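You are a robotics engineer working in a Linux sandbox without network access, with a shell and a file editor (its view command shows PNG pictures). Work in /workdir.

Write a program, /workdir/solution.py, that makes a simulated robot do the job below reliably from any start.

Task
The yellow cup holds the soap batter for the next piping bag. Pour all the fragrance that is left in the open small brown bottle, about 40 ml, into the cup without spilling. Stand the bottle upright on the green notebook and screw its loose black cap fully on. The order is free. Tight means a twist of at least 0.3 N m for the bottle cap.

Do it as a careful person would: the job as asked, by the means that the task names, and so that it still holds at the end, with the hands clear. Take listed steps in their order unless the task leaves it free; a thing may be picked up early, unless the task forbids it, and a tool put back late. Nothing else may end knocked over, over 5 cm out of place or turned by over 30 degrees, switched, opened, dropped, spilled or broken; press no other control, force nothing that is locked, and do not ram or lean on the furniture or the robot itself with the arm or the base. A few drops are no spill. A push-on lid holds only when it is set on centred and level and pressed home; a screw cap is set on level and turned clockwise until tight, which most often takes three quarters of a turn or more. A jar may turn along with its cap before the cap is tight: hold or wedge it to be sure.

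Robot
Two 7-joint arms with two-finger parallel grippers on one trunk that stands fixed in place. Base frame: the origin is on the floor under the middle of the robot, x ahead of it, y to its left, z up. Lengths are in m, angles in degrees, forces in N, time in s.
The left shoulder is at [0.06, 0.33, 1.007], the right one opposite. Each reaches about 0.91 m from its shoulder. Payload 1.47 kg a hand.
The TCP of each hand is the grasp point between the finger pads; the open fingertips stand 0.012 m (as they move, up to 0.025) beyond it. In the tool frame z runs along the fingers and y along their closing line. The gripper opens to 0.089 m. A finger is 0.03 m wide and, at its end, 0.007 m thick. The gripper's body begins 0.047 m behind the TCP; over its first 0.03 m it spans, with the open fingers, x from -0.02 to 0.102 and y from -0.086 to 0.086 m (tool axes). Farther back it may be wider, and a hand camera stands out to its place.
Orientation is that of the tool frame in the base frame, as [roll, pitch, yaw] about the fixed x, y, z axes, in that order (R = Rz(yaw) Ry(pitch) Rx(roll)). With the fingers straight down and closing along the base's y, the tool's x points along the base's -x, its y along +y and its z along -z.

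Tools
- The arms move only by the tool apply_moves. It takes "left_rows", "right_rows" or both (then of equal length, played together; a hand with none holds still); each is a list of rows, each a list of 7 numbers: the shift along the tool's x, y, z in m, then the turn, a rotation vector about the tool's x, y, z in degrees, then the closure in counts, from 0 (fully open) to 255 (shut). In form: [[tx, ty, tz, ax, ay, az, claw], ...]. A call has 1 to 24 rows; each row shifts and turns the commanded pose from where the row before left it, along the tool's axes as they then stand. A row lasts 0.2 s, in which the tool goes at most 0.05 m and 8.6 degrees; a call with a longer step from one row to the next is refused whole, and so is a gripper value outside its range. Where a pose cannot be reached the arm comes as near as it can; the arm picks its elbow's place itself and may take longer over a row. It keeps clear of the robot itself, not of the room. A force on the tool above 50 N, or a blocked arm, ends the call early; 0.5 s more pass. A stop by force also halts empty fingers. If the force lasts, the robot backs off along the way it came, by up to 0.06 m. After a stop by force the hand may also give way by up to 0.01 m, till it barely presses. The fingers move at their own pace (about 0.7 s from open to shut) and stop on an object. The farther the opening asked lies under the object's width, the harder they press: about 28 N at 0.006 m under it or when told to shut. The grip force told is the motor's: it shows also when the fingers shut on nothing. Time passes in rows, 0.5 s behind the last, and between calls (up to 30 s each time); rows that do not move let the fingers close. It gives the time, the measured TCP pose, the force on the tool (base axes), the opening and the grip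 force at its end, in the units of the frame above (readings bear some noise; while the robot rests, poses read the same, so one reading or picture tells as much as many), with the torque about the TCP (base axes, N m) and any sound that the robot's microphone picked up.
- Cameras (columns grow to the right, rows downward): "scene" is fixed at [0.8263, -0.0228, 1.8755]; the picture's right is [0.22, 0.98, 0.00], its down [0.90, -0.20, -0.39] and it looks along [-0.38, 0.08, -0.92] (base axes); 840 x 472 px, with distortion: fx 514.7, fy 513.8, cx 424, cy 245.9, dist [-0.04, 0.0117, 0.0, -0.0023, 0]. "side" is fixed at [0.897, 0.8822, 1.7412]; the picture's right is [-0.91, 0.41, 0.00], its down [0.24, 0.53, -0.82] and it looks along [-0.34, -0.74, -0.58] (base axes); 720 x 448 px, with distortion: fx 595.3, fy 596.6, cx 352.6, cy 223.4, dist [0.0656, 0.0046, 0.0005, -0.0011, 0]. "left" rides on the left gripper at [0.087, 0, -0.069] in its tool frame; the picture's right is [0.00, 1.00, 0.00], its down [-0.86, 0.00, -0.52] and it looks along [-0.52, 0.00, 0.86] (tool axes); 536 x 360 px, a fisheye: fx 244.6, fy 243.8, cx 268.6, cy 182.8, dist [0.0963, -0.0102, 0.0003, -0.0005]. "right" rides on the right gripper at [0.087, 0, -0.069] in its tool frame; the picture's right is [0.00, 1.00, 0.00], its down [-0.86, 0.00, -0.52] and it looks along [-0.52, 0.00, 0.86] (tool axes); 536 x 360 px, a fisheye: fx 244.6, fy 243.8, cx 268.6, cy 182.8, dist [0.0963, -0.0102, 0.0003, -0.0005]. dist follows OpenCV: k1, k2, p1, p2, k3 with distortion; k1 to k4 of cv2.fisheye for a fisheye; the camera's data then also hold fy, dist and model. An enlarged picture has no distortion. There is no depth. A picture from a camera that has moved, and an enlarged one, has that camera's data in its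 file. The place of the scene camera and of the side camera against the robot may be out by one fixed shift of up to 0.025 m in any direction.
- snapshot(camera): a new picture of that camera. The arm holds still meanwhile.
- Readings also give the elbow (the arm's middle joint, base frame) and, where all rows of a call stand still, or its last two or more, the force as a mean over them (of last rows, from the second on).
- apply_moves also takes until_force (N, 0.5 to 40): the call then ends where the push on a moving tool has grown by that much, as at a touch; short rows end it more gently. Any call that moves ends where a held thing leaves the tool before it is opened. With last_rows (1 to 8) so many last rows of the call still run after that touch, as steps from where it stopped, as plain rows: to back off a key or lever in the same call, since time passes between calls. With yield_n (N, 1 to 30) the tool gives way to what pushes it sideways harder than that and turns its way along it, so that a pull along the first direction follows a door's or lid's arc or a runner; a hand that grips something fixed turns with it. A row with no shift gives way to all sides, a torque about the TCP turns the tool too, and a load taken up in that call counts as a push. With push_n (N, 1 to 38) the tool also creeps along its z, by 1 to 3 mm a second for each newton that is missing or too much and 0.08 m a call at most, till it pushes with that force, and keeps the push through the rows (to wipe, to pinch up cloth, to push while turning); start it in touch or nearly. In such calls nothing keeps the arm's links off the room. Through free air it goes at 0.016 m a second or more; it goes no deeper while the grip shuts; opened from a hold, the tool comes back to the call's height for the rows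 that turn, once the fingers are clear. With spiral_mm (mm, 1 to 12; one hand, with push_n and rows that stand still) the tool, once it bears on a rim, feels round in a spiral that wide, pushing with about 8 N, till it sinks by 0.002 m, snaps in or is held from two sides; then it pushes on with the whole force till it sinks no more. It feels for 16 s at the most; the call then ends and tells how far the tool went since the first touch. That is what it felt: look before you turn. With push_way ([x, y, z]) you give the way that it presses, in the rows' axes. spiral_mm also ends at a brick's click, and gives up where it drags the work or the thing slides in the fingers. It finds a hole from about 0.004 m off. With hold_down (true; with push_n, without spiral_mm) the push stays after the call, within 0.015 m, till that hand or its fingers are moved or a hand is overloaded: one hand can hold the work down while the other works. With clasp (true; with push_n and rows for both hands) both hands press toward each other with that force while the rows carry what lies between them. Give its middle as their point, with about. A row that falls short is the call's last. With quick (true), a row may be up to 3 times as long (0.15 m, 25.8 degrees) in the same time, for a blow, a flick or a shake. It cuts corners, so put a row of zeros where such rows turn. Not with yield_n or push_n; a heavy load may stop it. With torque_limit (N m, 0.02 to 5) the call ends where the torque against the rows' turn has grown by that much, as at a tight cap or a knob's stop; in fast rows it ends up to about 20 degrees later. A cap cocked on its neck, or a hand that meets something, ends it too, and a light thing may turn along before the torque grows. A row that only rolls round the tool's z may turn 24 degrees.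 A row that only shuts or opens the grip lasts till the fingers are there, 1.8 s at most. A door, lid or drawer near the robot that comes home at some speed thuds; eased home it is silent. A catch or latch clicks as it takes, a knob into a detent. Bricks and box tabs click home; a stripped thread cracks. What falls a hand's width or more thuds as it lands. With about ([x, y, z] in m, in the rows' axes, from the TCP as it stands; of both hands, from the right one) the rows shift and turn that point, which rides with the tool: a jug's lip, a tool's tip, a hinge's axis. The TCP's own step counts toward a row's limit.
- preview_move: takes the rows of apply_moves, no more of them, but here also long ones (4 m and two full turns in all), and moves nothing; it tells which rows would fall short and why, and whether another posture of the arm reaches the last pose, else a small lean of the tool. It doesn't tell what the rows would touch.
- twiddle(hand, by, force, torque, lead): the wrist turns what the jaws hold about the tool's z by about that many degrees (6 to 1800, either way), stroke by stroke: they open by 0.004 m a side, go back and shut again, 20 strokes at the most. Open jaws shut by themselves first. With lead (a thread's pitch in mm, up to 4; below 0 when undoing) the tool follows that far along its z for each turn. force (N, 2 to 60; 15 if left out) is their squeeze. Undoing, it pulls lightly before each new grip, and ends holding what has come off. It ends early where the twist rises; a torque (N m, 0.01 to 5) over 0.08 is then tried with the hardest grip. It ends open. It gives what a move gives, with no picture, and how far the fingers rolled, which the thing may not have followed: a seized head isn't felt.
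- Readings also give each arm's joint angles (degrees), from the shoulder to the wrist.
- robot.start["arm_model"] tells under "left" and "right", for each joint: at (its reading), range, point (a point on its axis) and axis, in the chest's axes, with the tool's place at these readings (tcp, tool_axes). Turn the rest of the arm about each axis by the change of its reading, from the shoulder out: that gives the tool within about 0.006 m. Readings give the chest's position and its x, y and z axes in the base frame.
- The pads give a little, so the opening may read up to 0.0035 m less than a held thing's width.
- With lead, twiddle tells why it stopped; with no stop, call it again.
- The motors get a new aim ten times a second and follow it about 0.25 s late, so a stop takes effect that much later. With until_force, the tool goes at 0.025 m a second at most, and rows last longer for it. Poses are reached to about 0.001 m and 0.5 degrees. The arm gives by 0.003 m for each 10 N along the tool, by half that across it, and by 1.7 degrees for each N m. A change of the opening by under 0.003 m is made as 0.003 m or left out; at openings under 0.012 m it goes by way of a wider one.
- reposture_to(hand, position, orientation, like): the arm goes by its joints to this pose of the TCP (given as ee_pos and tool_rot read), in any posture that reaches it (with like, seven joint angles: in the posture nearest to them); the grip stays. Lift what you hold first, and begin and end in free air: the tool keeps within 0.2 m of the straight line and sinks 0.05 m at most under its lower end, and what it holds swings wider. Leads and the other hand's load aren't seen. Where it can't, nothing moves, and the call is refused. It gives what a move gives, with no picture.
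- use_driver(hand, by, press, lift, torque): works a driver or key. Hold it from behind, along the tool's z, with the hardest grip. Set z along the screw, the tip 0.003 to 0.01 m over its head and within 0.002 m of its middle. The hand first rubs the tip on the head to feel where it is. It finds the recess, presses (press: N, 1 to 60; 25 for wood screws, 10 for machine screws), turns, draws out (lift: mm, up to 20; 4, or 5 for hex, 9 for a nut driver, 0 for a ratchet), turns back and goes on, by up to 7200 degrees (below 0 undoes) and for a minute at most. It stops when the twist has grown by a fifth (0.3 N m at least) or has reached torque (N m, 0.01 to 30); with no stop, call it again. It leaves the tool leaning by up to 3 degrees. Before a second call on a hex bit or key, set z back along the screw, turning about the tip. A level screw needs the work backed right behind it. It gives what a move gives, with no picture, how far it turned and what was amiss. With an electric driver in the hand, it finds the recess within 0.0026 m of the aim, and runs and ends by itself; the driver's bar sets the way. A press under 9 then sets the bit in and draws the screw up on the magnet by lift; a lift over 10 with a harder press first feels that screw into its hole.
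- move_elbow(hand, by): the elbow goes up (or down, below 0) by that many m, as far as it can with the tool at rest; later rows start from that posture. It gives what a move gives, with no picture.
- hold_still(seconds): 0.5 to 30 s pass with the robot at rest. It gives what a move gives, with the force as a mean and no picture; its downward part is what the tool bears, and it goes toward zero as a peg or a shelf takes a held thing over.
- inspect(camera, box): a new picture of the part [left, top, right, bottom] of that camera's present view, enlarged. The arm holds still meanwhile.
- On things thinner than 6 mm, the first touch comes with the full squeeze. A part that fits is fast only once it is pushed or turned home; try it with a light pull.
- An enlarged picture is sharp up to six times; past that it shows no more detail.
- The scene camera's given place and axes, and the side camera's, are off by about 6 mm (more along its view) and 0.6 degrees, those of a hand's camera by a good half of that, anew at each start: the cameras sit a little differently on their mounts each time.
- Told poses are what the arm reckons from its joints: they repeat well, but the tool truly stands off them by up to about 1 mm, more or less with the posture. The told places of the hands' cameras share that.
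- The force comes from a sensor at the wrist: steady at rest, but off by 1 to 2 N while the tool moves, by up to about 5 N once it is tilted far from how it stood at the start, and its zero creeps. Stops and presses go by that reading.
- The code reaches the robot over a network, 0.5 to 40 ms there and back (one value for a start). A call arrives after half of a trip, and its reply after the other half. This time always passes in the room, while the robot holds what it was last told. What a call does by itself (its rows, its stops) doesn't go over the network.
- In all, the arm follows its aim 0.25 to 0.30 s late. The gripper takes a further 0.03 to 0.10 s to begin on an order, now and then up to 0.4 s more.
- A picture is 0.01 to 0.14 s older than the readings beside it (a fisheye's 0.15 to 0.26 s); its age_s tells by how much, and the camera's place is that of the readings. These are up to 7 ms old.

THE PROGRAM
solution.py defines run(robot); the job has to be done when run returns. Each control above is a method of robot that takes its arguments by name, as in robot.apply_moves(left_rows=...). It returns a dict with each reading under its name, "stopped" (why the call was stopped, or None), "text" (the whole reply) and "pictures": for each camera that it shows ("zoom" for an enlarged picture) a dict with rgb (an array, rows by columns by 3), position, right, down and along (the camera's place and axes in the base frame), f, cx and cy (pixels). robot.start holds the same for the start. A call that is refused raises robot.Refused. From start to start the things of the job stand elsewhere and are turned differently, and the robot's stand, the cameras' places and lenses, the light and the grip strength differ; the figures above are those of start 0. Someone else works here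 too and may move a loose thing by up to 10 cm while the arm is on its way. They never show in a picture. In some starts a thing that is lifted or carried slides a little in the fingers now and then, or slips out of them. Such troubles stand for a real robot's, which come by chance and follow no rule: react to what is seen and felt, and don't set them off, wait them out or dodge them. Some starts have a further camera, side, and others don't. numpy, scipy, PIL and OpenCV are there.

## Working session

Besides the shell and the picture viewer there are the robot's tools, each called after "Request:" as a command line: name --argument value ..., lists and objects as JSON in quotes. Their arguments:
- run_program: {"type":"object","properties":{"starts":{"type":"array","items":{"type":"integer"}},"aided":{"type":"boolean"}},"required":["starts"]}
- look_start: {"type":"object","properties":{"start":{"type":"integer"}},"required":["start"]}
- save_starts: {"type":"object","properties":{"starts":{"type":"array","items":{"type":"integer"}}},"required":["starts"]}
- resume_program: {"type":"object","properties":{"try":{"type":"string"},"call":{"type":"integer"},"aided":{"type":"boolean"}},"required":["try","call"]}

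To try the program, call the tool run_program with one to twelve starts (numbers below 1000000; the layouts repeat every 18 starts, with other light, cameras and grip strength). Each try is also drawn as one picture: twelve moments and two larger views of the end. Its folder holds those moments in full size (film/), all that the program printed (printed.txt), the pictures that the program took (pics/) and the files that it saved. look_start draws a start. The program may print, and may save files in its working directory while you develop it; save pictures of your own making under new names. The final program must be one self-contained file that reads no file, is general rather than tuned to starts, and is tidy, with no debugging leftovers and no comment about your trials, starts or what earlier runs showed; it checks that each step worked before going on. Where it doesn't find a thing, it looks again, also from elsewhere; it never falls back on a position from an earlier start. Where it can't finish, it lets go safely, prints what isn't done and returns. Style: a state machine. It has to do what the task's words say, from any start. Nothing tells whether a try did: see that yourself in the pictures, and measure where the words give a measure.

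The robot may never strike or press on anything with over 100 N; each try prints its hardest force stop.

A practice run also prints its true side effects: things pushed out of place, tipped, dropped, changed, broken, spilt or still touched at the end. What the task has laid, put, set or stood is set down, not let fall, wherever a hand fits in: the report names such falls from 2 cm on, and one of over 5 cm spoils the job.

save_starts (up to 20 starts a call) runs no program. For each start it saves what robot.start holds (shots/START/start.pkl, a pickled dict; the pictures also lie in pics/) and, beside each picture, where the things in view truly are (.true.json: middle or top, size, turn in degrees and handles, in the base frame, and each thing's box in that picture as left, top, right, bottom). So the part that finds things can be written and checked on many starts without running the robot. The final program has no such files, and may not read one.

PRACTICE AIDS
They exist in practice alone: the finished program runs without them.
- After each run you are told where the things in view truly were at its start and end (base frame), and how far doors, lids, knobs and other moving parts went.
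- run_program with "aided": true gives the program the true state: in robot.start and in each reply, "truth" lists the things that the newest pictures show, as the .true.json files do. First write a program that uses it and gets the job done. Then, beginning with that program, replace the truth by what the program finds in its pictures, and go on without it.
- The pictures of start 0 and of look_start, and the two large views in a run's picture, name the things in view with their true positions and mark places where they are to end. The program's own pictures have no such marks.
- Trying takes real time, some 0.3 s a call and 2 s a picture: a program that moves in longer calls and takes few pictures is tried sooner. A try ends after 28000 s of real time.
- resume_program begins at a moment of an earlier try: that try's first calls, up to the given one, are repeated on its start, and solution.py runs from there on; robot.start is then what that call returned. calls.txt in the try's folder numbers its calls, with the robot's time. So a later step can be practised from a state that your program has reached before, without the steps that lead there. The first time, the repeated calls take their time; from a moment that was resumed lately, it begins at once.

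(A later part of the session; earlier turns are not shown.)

View /workdir/m0.png

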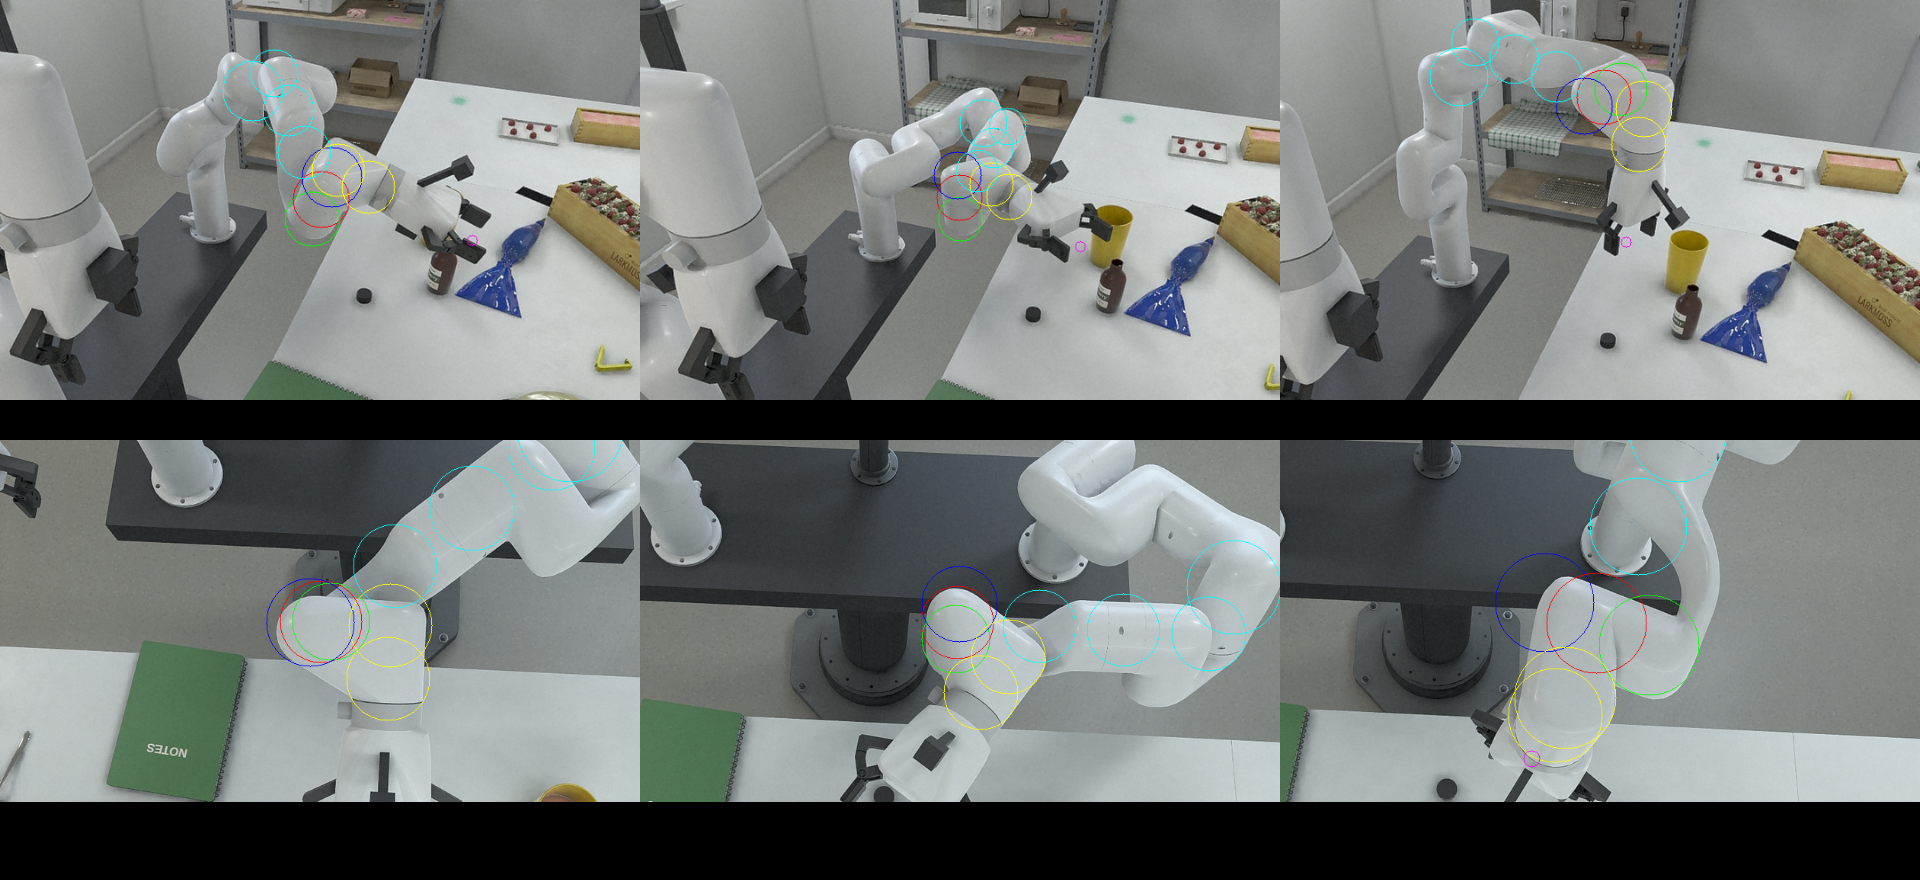

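```bash
cd /workdir; ls; ls dev runs; cat dev/base.py; cat dev/sheet.py
```

```text
dev
m0.png
m1.png
m2.png
pics
runs
shots
solution.py
start0
summ.py
dev:
base.py
caps.py
sheet.py
t1.py
t2.py
t3.py
t4.py
t5.py
t6.py
t7.py
t8.py
t9.py

runs:
002_start0
003_start0
004_start0
005_start0
006_start0
007_start0
008_start2
009_start2
010_start2
011_start2
012_start2
013_start2
014_start8
import numpy as np, cv2, pickle, time, os
from scipy.spatial.transform import Rotation as Rot
np.set_printoptions(precision=4, suppress=True, linewidth=160)
def rotvec(v): return Rot.from_rotvec(np.radians(v)).as_matrix()
def rpy(a): return Rot.from_euler('xyz', a, degrees=True).as_matrix()
def to_rpy(R): return Rot.from_matrix(R).as_euler('xyz', degrees=True).tolist()
def side_rot(yaw, pitch):
    y,p=np.radians([yaw,pitch])
    z=np.array([np.cos(y)*np.cos(p),np.sin(y)*np.cos(p),-np.sin(p)])
    x=np.array([np.cos(y)*np.sin(p),np.sin(y)*np.sin(p),np.cos(p)])
    return np.column_stack([x,np.cross(z,x),z])
def down_rot(yaw): return rotvec([0,0,yaw])@rpy([180,0,180])
class Kin:
    def __init__(s,start,hand):
        m=start['arm_model'][hand]; c=np.array(start['chest position'])
        s.at=np.array(m['at']); s.lim=np.array(m['range']); s.pt=np.array(m['point'])+c
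        s.ax=np.array(m['axis']); s.ax/=np.linalg.norm(s.ax,axis=1)[:,None]
        s.tcp=np.array(m['tcp'])+c; s.R=np.array(m['tool_axes']).T
    def fk(s,q):
        R=np.eye(3);t=np.zeros(3);P=[];A=[]
        Rs=Rot.from_rotvec(s.ax*np.radians(np.asarray(q)-s.at)[:,None]).as_matrix()
        for i in range(7):
            P.append(R@s.pt[i]+t);A.append(R@s.ax[i])
            t=t+R@(s.pt[i]-Rs[i]@s.pt[i]);R=R@Rs[i]
        return R@s.tcp+t,R@s.R,np.array(P),np.array(A)
    def ik(s,p,R,q,it=60):
        q=np.array(q,float)
        for _ in range(it):
            pp,RR,P,A=s.fk(q)
            e=np.r_[p-pp,0.3*Rot.from_matrix(R@RR.T).as_rotvec()]
            if np.linalg.norm(e)<2e-4: return q,True
            J=np.vstack([np.cross(A,pp-P).T,0.3*A.T])
            d=np.degrees(J.T@np.linalg.solve(J@J.T+1e-4*np.eye(6),e))
            q=np.clip(q+d*min(1,20/np.abs(d).max()),s.lim[:,0]+2,s.lim[:,1]-2)
        return q,False
class Bot:
    def __init__(s,robot):
        s.r=robot; s.s=robot.start; s.claw={'left':0,'right':0}; s.log=[]
    def pose(s,h): return np.array(s.s[h+'_ee_pos']),rpy(s.s[h+'_tool_rot'])
    def call(s,name,**k):
        o=getattr(s.r,name)(**k)
        if 'left_ee_pos' in o: s.s=o
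        return o
    def rows(s,h,way,step=0.04,turn=7,start=None):
        p,R=start or s.pose(h); rows=[]
        for p1,R1 in way:
            rv=Rot.from_matrix(R.T@R1).as_rotvec(degrees=True); d=np.array(p1)-p
            n=max(1,int(np.ceil(max(np.linalg.norm(d)/step,np.linalg.norm(rv)/turn))))
            for i in range(n):
                rows.append([*(R.T@d/n).tolist(),*(rv/n).tolist(),s.claw[h]]); R=R@rotvec(rv/n)
            p=np.array(p1)
        return rows
    def go(s,h,p,R=None,step=0.04,turn=7,**k):
        if R is None: R=s.pose(h)[1]
        return s.play(h,s.rows(h,[(p,R)],step,turn),**k)
    def play(s,h,rows,**k):
        for i in range(0,len(rows),24):
            o=s.call('apply_moves',**{h+'_rows':rows[i:i+24]},**k)
            if o['stopped']: print('STOP',o['stopped']); break
        return o
    def grip(s,h,c):
        s.claw[h]=c; return s.call('apply_moves',**{h+'_rows':[[0,0,0,0,0,0,c]]})
    def show(s,h,tag=''):
        o=s.s; print(tag,'t',o['time_s'],o[h+'_ee_pos'],o[h+'_tool_rot'],'q',o[h+'_joint angles'],'F',o[h+'_contact_force'],'M',o[h+'_moment'],'w',o[h+'_gripper_width'],o[h+'_grip_force'])
    def keep(s,o,tag):
        s.log.append((tag,o)); pickle.dump(s.log,open('log.pkl','wb'))
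def project(pic,P):
    P=np.atleast_2d(P)-pic['position']
    c=P@np.array([pic['right'],pic['down'],pic['along']]).T
    d=pic.get('dist'); fy=pic.get('fy',pic['f'])
    if pic.get('model')=='fisheye':
        r=np.hypot(c[:,0],c[:,1])+1e-12; t=np.arctan2(r,c[:,2])
        td=t*(1+d[0]*t**2+d[1]*t**4+d[2]*t**6+d[3]*t**8)
        x,y=c[:,0]/r*td,c[:,1]/r*td
    else:
        x,y=c[:,0]/c[:,2],c[:,1]/c[:,2]
        if d is not None:
            r2=x*x+y*y; g=1+d[0]*r2+d[1]*r2**2+d[4]*r2**3
            x,y=x*g+2*d[2]*x*y+d[3]*(r2+2*x*x),y*g+d[2]*(r2+2*y*y)+2*d[3]*x*y
    return np.c_[pic['cx']+pic['f']*x,pic['cy']+fy*y]
def truth(o,name):
    for t in o.get('truth',[]):
        if t['name']==name: return t
def zoom(b,cam,P,half,tag):
    c=b.r.start['pictures'][cam]; u=project(c,P)[0]; H,W=c['rgb'].shape[:2]
    o=b.call('inspect',camera=cam,box=[int(max(0,u[0]-half*1.6)),int(max(0,u[1]-half)),int(min(W,u[0]+half*1.6)),int(min(H,u[1]+half))]); b.keep(o,tag)
import sys,glob,re
from base import *
run=sorted(glob.glob('../runs/%s*'%sys.argv[1]))[-1]; pat=sys.argv[2]; cols=int(sys.argv[3]) if len(sys.argv)>3 else 4
W=int(sys.argv[4]) if len(sys.argv)>4 else 450
L=pickle.load(open(run+'/log.pkl','rb')); ims=[]
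for tag,o in L:
    if not re.match(pat,tag): continue
    for pic in o['pictures'].values():
        im=pic['rgb'][:,:,::-1].copy(); im=np.clip(255*(im/255.)**0.75,0,255).astype(np.uint8)
        H=int(W*0.67); s=min(W/im.shape[1],H/im.shape[0]); im=cv2.resize(im,None,fx=s,fy=s,interpolation=cv2.INTER_AREA)
        c=np.zeros((H,W,3),np.uint8); c[:im.shape[0],:im.shape[1]]=im[:H,:W]
        cv2.putText(c,tag,(5,20),0,0.6,(0,0,255),2); ims.append(c)
while len(ims)%cols: ims.append(ims[0]*0)
cv2.imwrite('../m0.png',np.vstack([np.hstack(ims[i:i+cols]) for i in range(0,len(ims),cols)]))
```

```bash
cd /workdir; cat summ.py; python summ.py 2>/dev/null | head -80; ls shots/0 shots/0/pics; cat shots/0/pics/000_scene.true.json | head -c 5000
```

```text
import json,pickle,sys,glob,os
for s in sorted(int(x) for x in os.listdir('shots')):
    d=pickle.load(open(f'shots/{s}/start.pkl','rb'))
    th={}
    for f in glob.glob(f'shots/{s}/pics/*.true.json'):
        for t in json.load(open(f))['things']: th[t['name']]=t
    print(s,list(d['pictures']), 'L',d['left_ee_pos'],d['left_tool_rot'],'R',d['right_ee_pos'],d['right_tool_rot'],'chest',d['chest position'], 'cam',d['pictures']['scene']['position'])
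    for n,t in sorted(th.items()): print('    ',n,t['centre'],t['size'],t['yaw'],t['tilt'],t['foot_top_z'],{k:v for k,v in t.items() if k not in('name','centre','size','yaw','tilt','foot_top_z','box')})
0 ['scene', 'right', 'left', 'side'] L [0.2856, 0.1458, 1.2735] [180.0, 0.0, -180.0] R [0.374, -0.1163, 1.2288] [180.0, 0.0, -180.0] chest [-0.0002, -0.0, 1.0069] cam [ 0.8263 -0.0228  1.8755]
     bottle cap [0.55, 0.05, 0.908] [0.029, 0.029, 0.016] -90.0 0 [0.9, 0.916] {}
     fragrance bottle [0.763, 0.027, 0.956] [0.048, 0.048, 0.112] -143.0 0 [0.9, 1.012] {}
     notebook [0.615, -0.152, 0.906] [0.155, 0.21, 0.013] -7.0 0 [0.9, 0.913] {}
     plastic cup [0.662, 0.186, 0.959] [0.078, 0.076, 0.118] 84.0 0 [0.9, 1.018] {}
1 ['scene', 'right', 'left', 'side'] L [0.3791, 0.099, 1.2293] [-180.0, 0.1, -180.0] R [0.2741, -0.1671, 1.3099] [-179.9, 0.0, 179.9] chest [0.0001, 0.0001, 1.0072] cam [0.6191 0.085  1.9286]
     bottle cap [0.5, -0.05, 0.908] [0.029, 0.029, 0.016] -90.0 0 [0.9, 0.916] {}
     fragrance bottle [0.587, 0.013, 0.956] [0.048, 0.048, 0.112] 63.0 0 [0.9, 1.012] {}
     notebook [0.498, -0.361, 0.906] [0.155, 0.21, 0.013] -28.0 0 [0.9, 0.913] {}
     plastic cup [0.602, 0.108, 0.959] [0.078, 0.076, 0.118] -22.0 0 [0.9, 1.018] {}
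2 ['scene', 'right', 'left', 'side'] L [0.2693, 0.1743, 1.3001] [-179.8, 0.2, 180.0] R [0.3713, -0.1256, 1.2286] [-180.0, 0.0, 179.9] chest [-0.0001, 0.0002, 1.007] cam [0.6762 0.052  1.9897]
     bottle cap [0.5, 0.05, 0.908] [0.029, 0.029, 0.016] -90.0 0 [0.9, 0.916] {}
     fragrance bottle [0.633, 0.053, 0.956] [0.048, 0.048, 0.112] 16.0 0 [0.9, 1.012] {}
     notebook [0.582, -0.232, 0.906] [0.155, 0.21, 0.013] -5.0 0 [0.9, 0.913] {}
     plastic cup [0.637, 0.31, 0.959] [0.078, 0.076, 0.118] -178.0 0 [0.9, 1.018] {}
3 ['scene', 'right', 'left', 'side'] L [0.283, 0.1502, 1.3208] [-180.0, 0.1, -179.9] R [0.3099, -0.0807, 1.2661] [179.9, 0.0, 179.9] chest [-0.0001, -0.0001, 1.0069] cam [ 0.7952 -0.0923  1.9499]
     bottle cap [0.55, 0.05, 0.908] [0.029, 0.029, 0.016] -90.0 0 [0.9, 0.916] {}
     fragrance bottle [0.763, 0.052, 0.956] [0.048, 0.048, 0.112] 107.0 0 [0.9, 1.012] {}
     notebook [0.534, -0.226, 0.906] [0.155, 0.21, 0.013] -51.0 0 [0.9, 0.913] {}
     plastic cup [0.666, 0.301, 0.959] [0.078, 0.076, 0.118] 48.0 0 [0.9, 1.018] {}
4 ['scene', 'right', 'left', 'side'] L [0.3694, 0.1309, 1.2296] [-179.9, -0.1, -179.9] R [0.3676, -0.1348, 1.2291] [-180.0, 0.0, 180.0] chest [-0.0001, 0.0001, 1.007] cam [ 0.4619 -0.0432  1.9722]
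     bottle cap [0.45, 0.0, 0.908] [0.029, 0.029, 0.016] -90.0 0 [0.9, 0.916] {}
     fragrance bottle [0.624, 0.016, 0.956] [0.048, 0.048, 0.112] 159.0 0 [0.9, 1.012] {}
     notebook [0.499, -0.324, 0.906] [0.155, 0.21, 0.013] 8.0 0 [0.9, 0.913] {}
     plastic cup [0.575, 0.141, 0.959] [0.078, 0.076, 0.118] 20.0 0 [0.9, 1.018] {}
5 ['scene', 'right', 'left', 'side'] L [0.3676, 0.1351, 1.2293] [-180.0, 0.0, -180.0] R [0.2963, -0.1211, 1.2643] [-180.0, 0.0, -179.9] chest [-0.0, -0.0001, 1.0069] cam [0.6534 0.0145 1.9018]
     bottle cap [0.55, 0.0, 0.908] [0.029, 0.029, 0.016] -90.0 0 [0.9, 0.916] {}
     fragrance bottle [0.655, 0.026, 0.956] [0.048, 0.048, 0.112] -178.0 0 [0.9, 1.012] {}
     notebook [0.531, -0.137, 0.906] [0.155, 0.21, 0.013] 99.0 0 [0.9, 0.913] {}
     plastic cup [0.666, 0.197, 0.959] [0.078, 0.076, 0.118] -30.0 0 [0.9, 1.018] {}
6 ['scene', 'right', 'left', 'side'] L [0.321, 0.2248, 1.2287] [-180.0, 0.0, 179.9] R [0.3137, -0.0662, 1.2285] [-180.0, 0.0, 179.9] chest [-0.0, 0.0001, 1.0068] cam [0.6617 0.0513 1.968 ]
     bottle cap [0.5, 0.05, 0.908] [0.029, 0.029, 0.016] -90.0 0 [0.9, 0.916] {}
     fragrance bottle [0.64, 0.126, 0.956] [0.048, 0.048, 0.112] -167.0 0 [0.9, 1.012] {}
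     notebook [0.516, -0.147, 0.906] [0.155, 0.21, 0.013] -3.0 0 [0.9, 0.913] {}
     plastic cup [0.591, 0.396, 0.959] [0.078, 0.076, 0.118] -97.0 0 [0.9, 1.018] {}
7 ['scene', 'right', 'left', 'side'] L [0.3469, 0.1822, 1.2293] [-180.0, 0.0, -180.0] R [0.3741, -0.1139, 1.2289] [180.0, 0.0, -179.9] chest [-0.0, -0.0001, 1.007] cam [ 0.5516 -0.0702  2.0591]
     bottle cap [0.5, 0.0, 0.908] [0.029, 0.029, 0.016] -90.0 0 [0.9, 0.916] {}
     fragrance bottle [0.63, 0.067, 0.956] [0.048, 0.048, 0.112] -62.0 0 [0.9, 1.012] {}
     notebook [0.566, -0.316, 0.906] [0.155, 0.21, 0.013] -40.0 0 [0.9, 0.913] {}
     plastic cup [0.598, 0.305, 0.959] [0.078, 0.076, 0.118] 89.0 0 [0.9, 1.018] {}
8 ['scene', 'right', 'left', 'side'] L [0.2892, 0.1359, 1.2712] [179.9, 0.0, 179.9] R [0.366, -0.139, 1.2542] [-180.0, 0.0, -180.0] chest [0.0, 0.0, 1.0071] cam [0.7474 0.054  1.9437]
     bottle cap [0.55, 0.05, 0.908] [0.029, 0.029, 0.016] -90.0 0 [0.9, 0.916] {}
     fragrance bottle [0.68, 0.13, 0.956] [0.048, 0.048, 0.112] -68.0 0 [0.9, 1.012] {}
     notebook [0.536, -0.241, 0.906] [0.155, 0.21, 0.013] -96.0 0 [0.9, 0.913] {}
     plastic cup [0.652, 0.276, 0.959] [0.078, 0.076, 0.118] -126.0 0 [0.9, 1.018] {}
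9 ['scene', 'right', 'left', 'side'] L [0.3651, 0.1413, 1.2289] [-180.0, 0.0, -180.0] R [0.3655, -0.1419, 1.2291] [179.9, 0.0, 180.0] chest [-0.0002, -0.0001, 1.0068] cam [ 0.6062 -0.073   2.0076]
     bottle cap [0.5, 0.0, 0.908] [0.029, 0.029, 0.016] -90.0 0 [0.9, 0.916] {}
     fragrance bottle [0.598, 0.061, 0.956] [0.048, 0.048, 0.112] 163.0 0 [0.9, 1.012] {}
     notebook [0.563, -0.308, 0.906] [0.155, 0.21, 0.013] -89.0 0 [0.9, 0.913] {}
     plastic cup [0.622, 0.265, 0.959] [0.078, 0.076, 0.118] 86.0 0 [0.9, 1.018] {}
10 ['scene', 'right', 'left', 'side'] L [0.3335, 0.2055, 1.2289] [180.0, 0.0, -180.0] R [0.3693, -0.1293, 1.2289] [-180.0, 0.0, 180.0] chest [-0.0001, -0.0001, 1.007] cam [0.5506 0.1278 1.9589]
     bottle cap [0.45, 0.05, 0.908] [0.029, 0.029, 0.016] -90.0 0 [0.9, 0.916] {}
     fragrance bottle [0.599, 0.031, 0.956] [0.048, 0.048, 0.112] 77.0 0 [0.9, 1.012] {}
     notebook [0.455, -0.2, 0.906] [0.155, 0.21, 0.013] -3.0 0 [0.9, 0.913] {}
     plastic cup [0.534, 0.309, 0.959] [0.078, 0.076, 0.118] -14.0 0 [0.9, 1.018] {}
11 ['scene', 'right', 'left', 'side'] L [0.2959, 0.1211, 1.2867] [179.9, -0.1, 179.8] R [0.3438, -0.1872, 1.2756] [179.9, 0.0, -180.0] chest [-0.0001, 0.0, 1.007] cam [0.7237 0.0126 1.9597]
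     fragrance bottle [0.719, 0.013, 0.956] [0.048, 0.048, 0.112] -34.0 0 [0.9, 1.012] {}
     notebook [0.553, -0.316, 0.906] [0.155, 0.21, 0.013] 132.0 0 [0.9, 0.913] {}
     plastic cup [0.686, 0.192, 0.959] [0.078, 0.076, 0.118] 180.0 0 [0.9, 1.018] {}
12 ['scene', 'right', 'left', 'side'] L [0.3347, 0.2029, 1.2565] [-179.9, 0.0, 180.0] R [0.3047, -0.0982, 1.2498] [180.0, 0.0, 180.0] chest [-0.0001, 0.0001, 1.0069] cam [ 0.6414 -0.0638  2.0021]
     bottle cap [0.5, 0.0, 0.908] [0.029, 0.029, 0.016] -90.0 0 [0.9, 0.916] {}
     fragrance bottle [0.6, 0.047, 0.956] [0.048, 0.048, 0.112] 107.0 0 [0.9, 1.012] {}
     notebook [0.574, -0.234, 0.906] [0.155, 0.21, 0.013] 149.0 0 [0.9, 0.913] {}
     plastic cup [0.626, 0.26, 0.959] [0.078, 0.076, 0.118] 24.0 0 [0.9, 1.018] {}
13 ['scene', 'right', 'left', 'side'] L [0.3502, 0.1751, 1.2288] [180.0, 0.0, 180.0] R [0.3626, -0.1471, 1.2298] [179.9, 0.1, -180.0] chest [0.0, 0.0, 1.007] cam [0.7166 0.0663 1.9684]
     bottle cap [0.55, 0.05, 0.908] [0.029, 0.029, 0.016] -90.0 0 [0.9, 0.916] {}
     fragrance bottle [0.778, 0.065, 0.956] [0.048, 0.048, 0.112] -125.0 0 [0.9, 1.012] {}
     notebook [0.629, -0.259, 0.906] [0.155, 0.21, 0.013] 151.0 0 [0.9, 0.913] {}
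     plastic cup [0.68, 0.207, 0.959] [0.078, 0.076, 0.118] -161.0 0 [0.9, 1.018] {}
14 ['scene', 'right', 'left', 'side'] L [0.3776, 0.1044, 1.2284] [179.9, -0.1, -180.0] R [0.3485, -0.1785, 1.2293] [-180.0, 0.0, 180.0] chest [0.0001, 0.0, 1.007] cam [ 0.7257 -0.0145  1.9447]
     bottle cap [0.55, 0.0, 0.908] [0.029, 0.029, 0.016] -90.0 0 [0.9, 0.916] {}
     fragrance bottle [0.666, -0.036, 0.956] [0.048, 0.048, 0.112] 61.0 0 [0.9, 1.012] {}
     notebook [0.57, -0.298, 0.906] [0.155, 0.21, 0.013] 105.0 0 [0.9, 0.913] {}
     plastic cup [0.666, 0.157, 0.959] [0.078, 0.076, 0.118] -36.0 0 [0.9, 1.018] {}
15 ['scene', 'right', 'left', 'side'] L [0.2832, 0.1501, 1.3051] [180.0, -0.1, -179.9] R [0.3739, -0.1142, 1.2287] [180.0, 0.0, -179.9] chest [0.0, -0.0, 1.0072] cam [ 0.6199 -0.0179  1.99  ]
     bottle cap [0.55, 0.05, 0.908] [0.029, 0.029, 0.016] -90.0 0 [0.9, 0.916] {}
     fragrance bottle [0.692, 0.066, 0.956] [0.048, 0.048, 0.112] 153.0 0 [0.9, 1.012] {}
     notebook [0.562, -0.248, 0.906] [0.155, 0.21, 0.013] -45.0 0 [0.9, 0.913] {}
     plastic cup [0.675, 0.233, 0.959] [0.078, 0.076, 0.118] -115.0 0 [0.9, 1.018] {}
16 ['scene', 'right', 'left', 'side'] L [0.3767, 0.1067, 1.2285] [179.9, -0.1, 180.0] R [0.3428, -0.1903, 1.2294] [179.9, 0.1, 179.9] chest [0.0002, -0.0002, 1.007] cam [0.6376 0.1051 1.9142]
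shots/0:
pics
start.pkl

shots/0/pics:
000_left.json
000_left.png
000_left.true.json
000_right.json
000_right.png
000_right.true.json
000_scene.json
000_scene.png
000_scene.true.json
000_side.json
000_side.png
000_side.true.json
{"time_s": 0.0, "things": [{"name": "fragrance bottle", "centre": [0.763, 0.027, 0.956], "size": [0.048, 0.048, 0.112], "yaw": -143.0, "tilt": 0, "foot_top_z": [0.9, 1.012], "box": [432, 391, 461, 424]}, {"name": "plastic cup", "centre": [0.662, 0.186, 0.959], "size": [0.078, 0.076, 0.118], "yaw": 84.0, "tilt": 0, "foot_top_z": [0.9, 1.018], "box": [496, 300, 548, 355]}, {"name": "notebook", "centre": [0.615, -0.152, 0.906], "size": [0.155, 0.21, 0.013], "yaw": -7.0, "tilt": 0, "foot_top_z": [0.9, 0.913], "box": [276, 306, 393, 399]}, {"name": "bottle cap", "centre": [0.55, 0.05, 0.908], "size": [0.029, 0.029, 0.016], "yaw": -90.0, "tilt": 0, "foot_top_z": [0.9, 0.916], "box": [424, 288, 439, 304]}]}
```

View /workdir/start0/pics/000_scene.png

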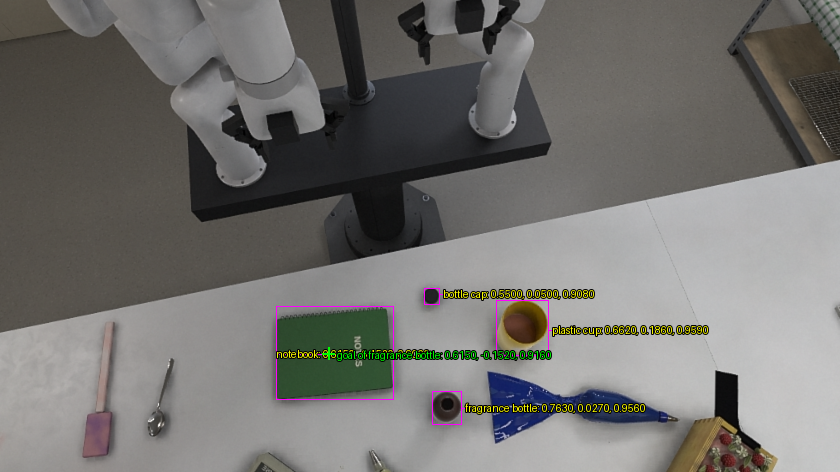

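```bash
cd /workdir; python - <<'E'
import cv2,numpy as np
ims=[]
for s in range(18):
    im=cv2.imread(f'shots/{s}/pics/000_scene.png'); 
    h,w=im.shape[:2]; print(s,w,h, cv2.imread(f'shots/{s}/pics/000_side.png').shape, cv2.imread(f'shots/{s}/pics/000_left.png').shape)
    im=cv2.resize(im,(500,281),interpolation=cv2.INTER_AREA); cv2.putText(im,str(s),(5,20),0,0.7,(0,0,255),2); ims.append(im)
ims+= [ims[0]*0]*2
cv2.imwrite('m0.png',np.vstack([np.hstack(ims[i:i+4]) for i in range(0,20,4)]))
E
cat dev/t5.py; ls runs/007_start0/pics | head -80
```

```text
0 840 472 (448, 720, 3) (360, 536, 3)
1 840 472 (448, 720, 3) (360, 536, 3)
2 840 472 (448, 720, 3) (360, 536, 3)
3 840 472 (448, 720, 3) (360, 536, 3)
4 840 472 (448, 720, 3) (360, 536, 3)
5 840 472 (448, 720, 3) (360, 536, 3)
6 840 472 (448, 720, 3) (360, 536, 3)
7 840 472 (448, 720, 3) (360, 536, 3)
8 840 472 (448, 720, 3) (360, 536, 3)
9 840 472 (448, 720, 3) (360, 536, 3)
10 840 472 (448, 720, 3) (360, 536, 3)
11 840 472 (448, 720, 3) (360, 536, 3)
12 840 472 (448, 720, 3) (360, 536, 3)
13 840 472 (448, 720, 3) (360, 536, 3)
14 840 472 (448, 720, 3) (360, 536, 3)
15 840 472 (448, 720, 3) (360, 536, 3)
16 840 472 (448, 720, 3) (360, 536, 3)
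17 840 472 (448, 720, 3) (360, 536, 3)
def tr(b,cam='scene'):
    o=b.call('snapshot',camera=cam); b.keep(o,'c'+cam)
    for n in ('fragrance bottle','bottle cap'): print('   ',truth(o,n))
    return o
def run(robot):
    b=Bot(robot); st=robot.start
    B=np.array(truth(st,'fragrance bottle')['centre']); K=np.array(truth(st,'bottle cap')['centre'])
    B[2]=0.9; K[2]=0.9
    b.grip('right',100)
    b.go('right',K+[0,0,0.12],down_rot(0)); b.show('right')
    b.keep(b.call('snapshot',camera='right'),'r')
    b.grip('right',255)
    b.go('right',K+[0,-0.035,0.035]); b.go('right',K+[0,-0.035,0.015],step=0.003,until_force=3); b.show('right','table')
    b.go('right',K+[0,-0.035,0.06]); b.grip('right',100);b.go('right',K+[0,0,0.06])
    b.go('right',K+[0,0,0.028],step=0.01); b.show('right')
    b.keep(b.call('snapshot',camera='right'),'r')
    b.grip('right',255); b.show('right')
    b.keep(b.call('snapshot',camera='right'),'r')
    b.go('right',K+[0,0,0.05],step=0.01); b.go('right',[0.5,-0.2,1.0],step=0.02); b.show('right')
    b.go('right',[0.5,-0.2,1.0],down_rot(-90));b.go('right',[0.5,-0.2,1.06],down_rot(-185)); b.show('right')
    tr(b,'right')
    R=side_rot(-5,15); g=B+[0,0,0.047]-0.006*R[:,2]
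    pre=g-0.07*side_rot(-5,0)[:,2]
    b.call('reposture_to',hand='left',position=(pre+[0,0,0.13]).tolist(),orientation=to_rpy(R),like=[30,10,10,115,-110,30,120]); b.show('left')
    b.go('left',pre,R,step=0.025); b.go('left',g,R,step=0.012); b.grip('left',255); b.show('left','grip')
    S=np.array([0.56,-0.02,0.9])
    tr(b,'left')
    b.go('left',g+[0,0,0.025],R,step=0.02); tr(b,'left')
    b.go('left',g-B+S+[0,0,0.025],R,step=0.02); tr(b,'left')
    b.go('left',g-B+S-[0,0,0.005],R,step=0.003,until_force=3); b.show('left','down')
    b.grip('left',60); b.go('left',g-B+S,R); b.grip('left',255); b.show('left','regrip')
    o=tr(b,'left'); S=np.array(truth(o,'fragrance bottle')['centre']); S[2]=0.9
    b.go('right',S+[0,0,0.16],down_rot(-185),step=0.02); b.show('right')
    b.go('right',S+[0,0,0.148],down_rot(-185),step=0.02); b.show('right')
    tr(b,'left'); tr(b,'right'); zoom(b,'side',S+[0,0,0.1],50,'side')
000_left.json
000_left.png
000_right.json
000_right.png
000_scene.json
000_scene.png
000_side.json
000_side.png
002_scene.json
002_scene.png
009_left.json
009_left.png
013_zoom.json
013_zoom.png
015_left.json
015_left.png
016_zoom.json
016_zoom.png
020_left.json
020_left.png
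021_zoom.json
021_zoom.png
025_left.json
025_left.png
026_zoom.json
026_zoom.png
030_left.json
030_left.png
031_zoom.json
031_zoom.png
034_left.json
034_left.png
035_zoom.json
035_zoom.png
039_left.json
039_left.png
040_zoom.json
040_zoom.png
043_left.json
043_left.png
044_zoom.json
044_zoom.png
048_left.json
048_left.png
049_zoom.json
049_zoom.png
053_left.json
053_left.png
054_zoom.json
054_zoom.png
057_left.json
057_left.png
058_zoom.json
058_zoom.png
062_left.json
062_left.png
063_zoom.json
063_zoom.png
067_left.json
067_left.png
068_zoom.json
068_zoom.png
071_left.json
071_left.png
072_zoom.json
072_zoom.png
078_left.json
078_left.png
086_zoom.json
086_zoom.png
```

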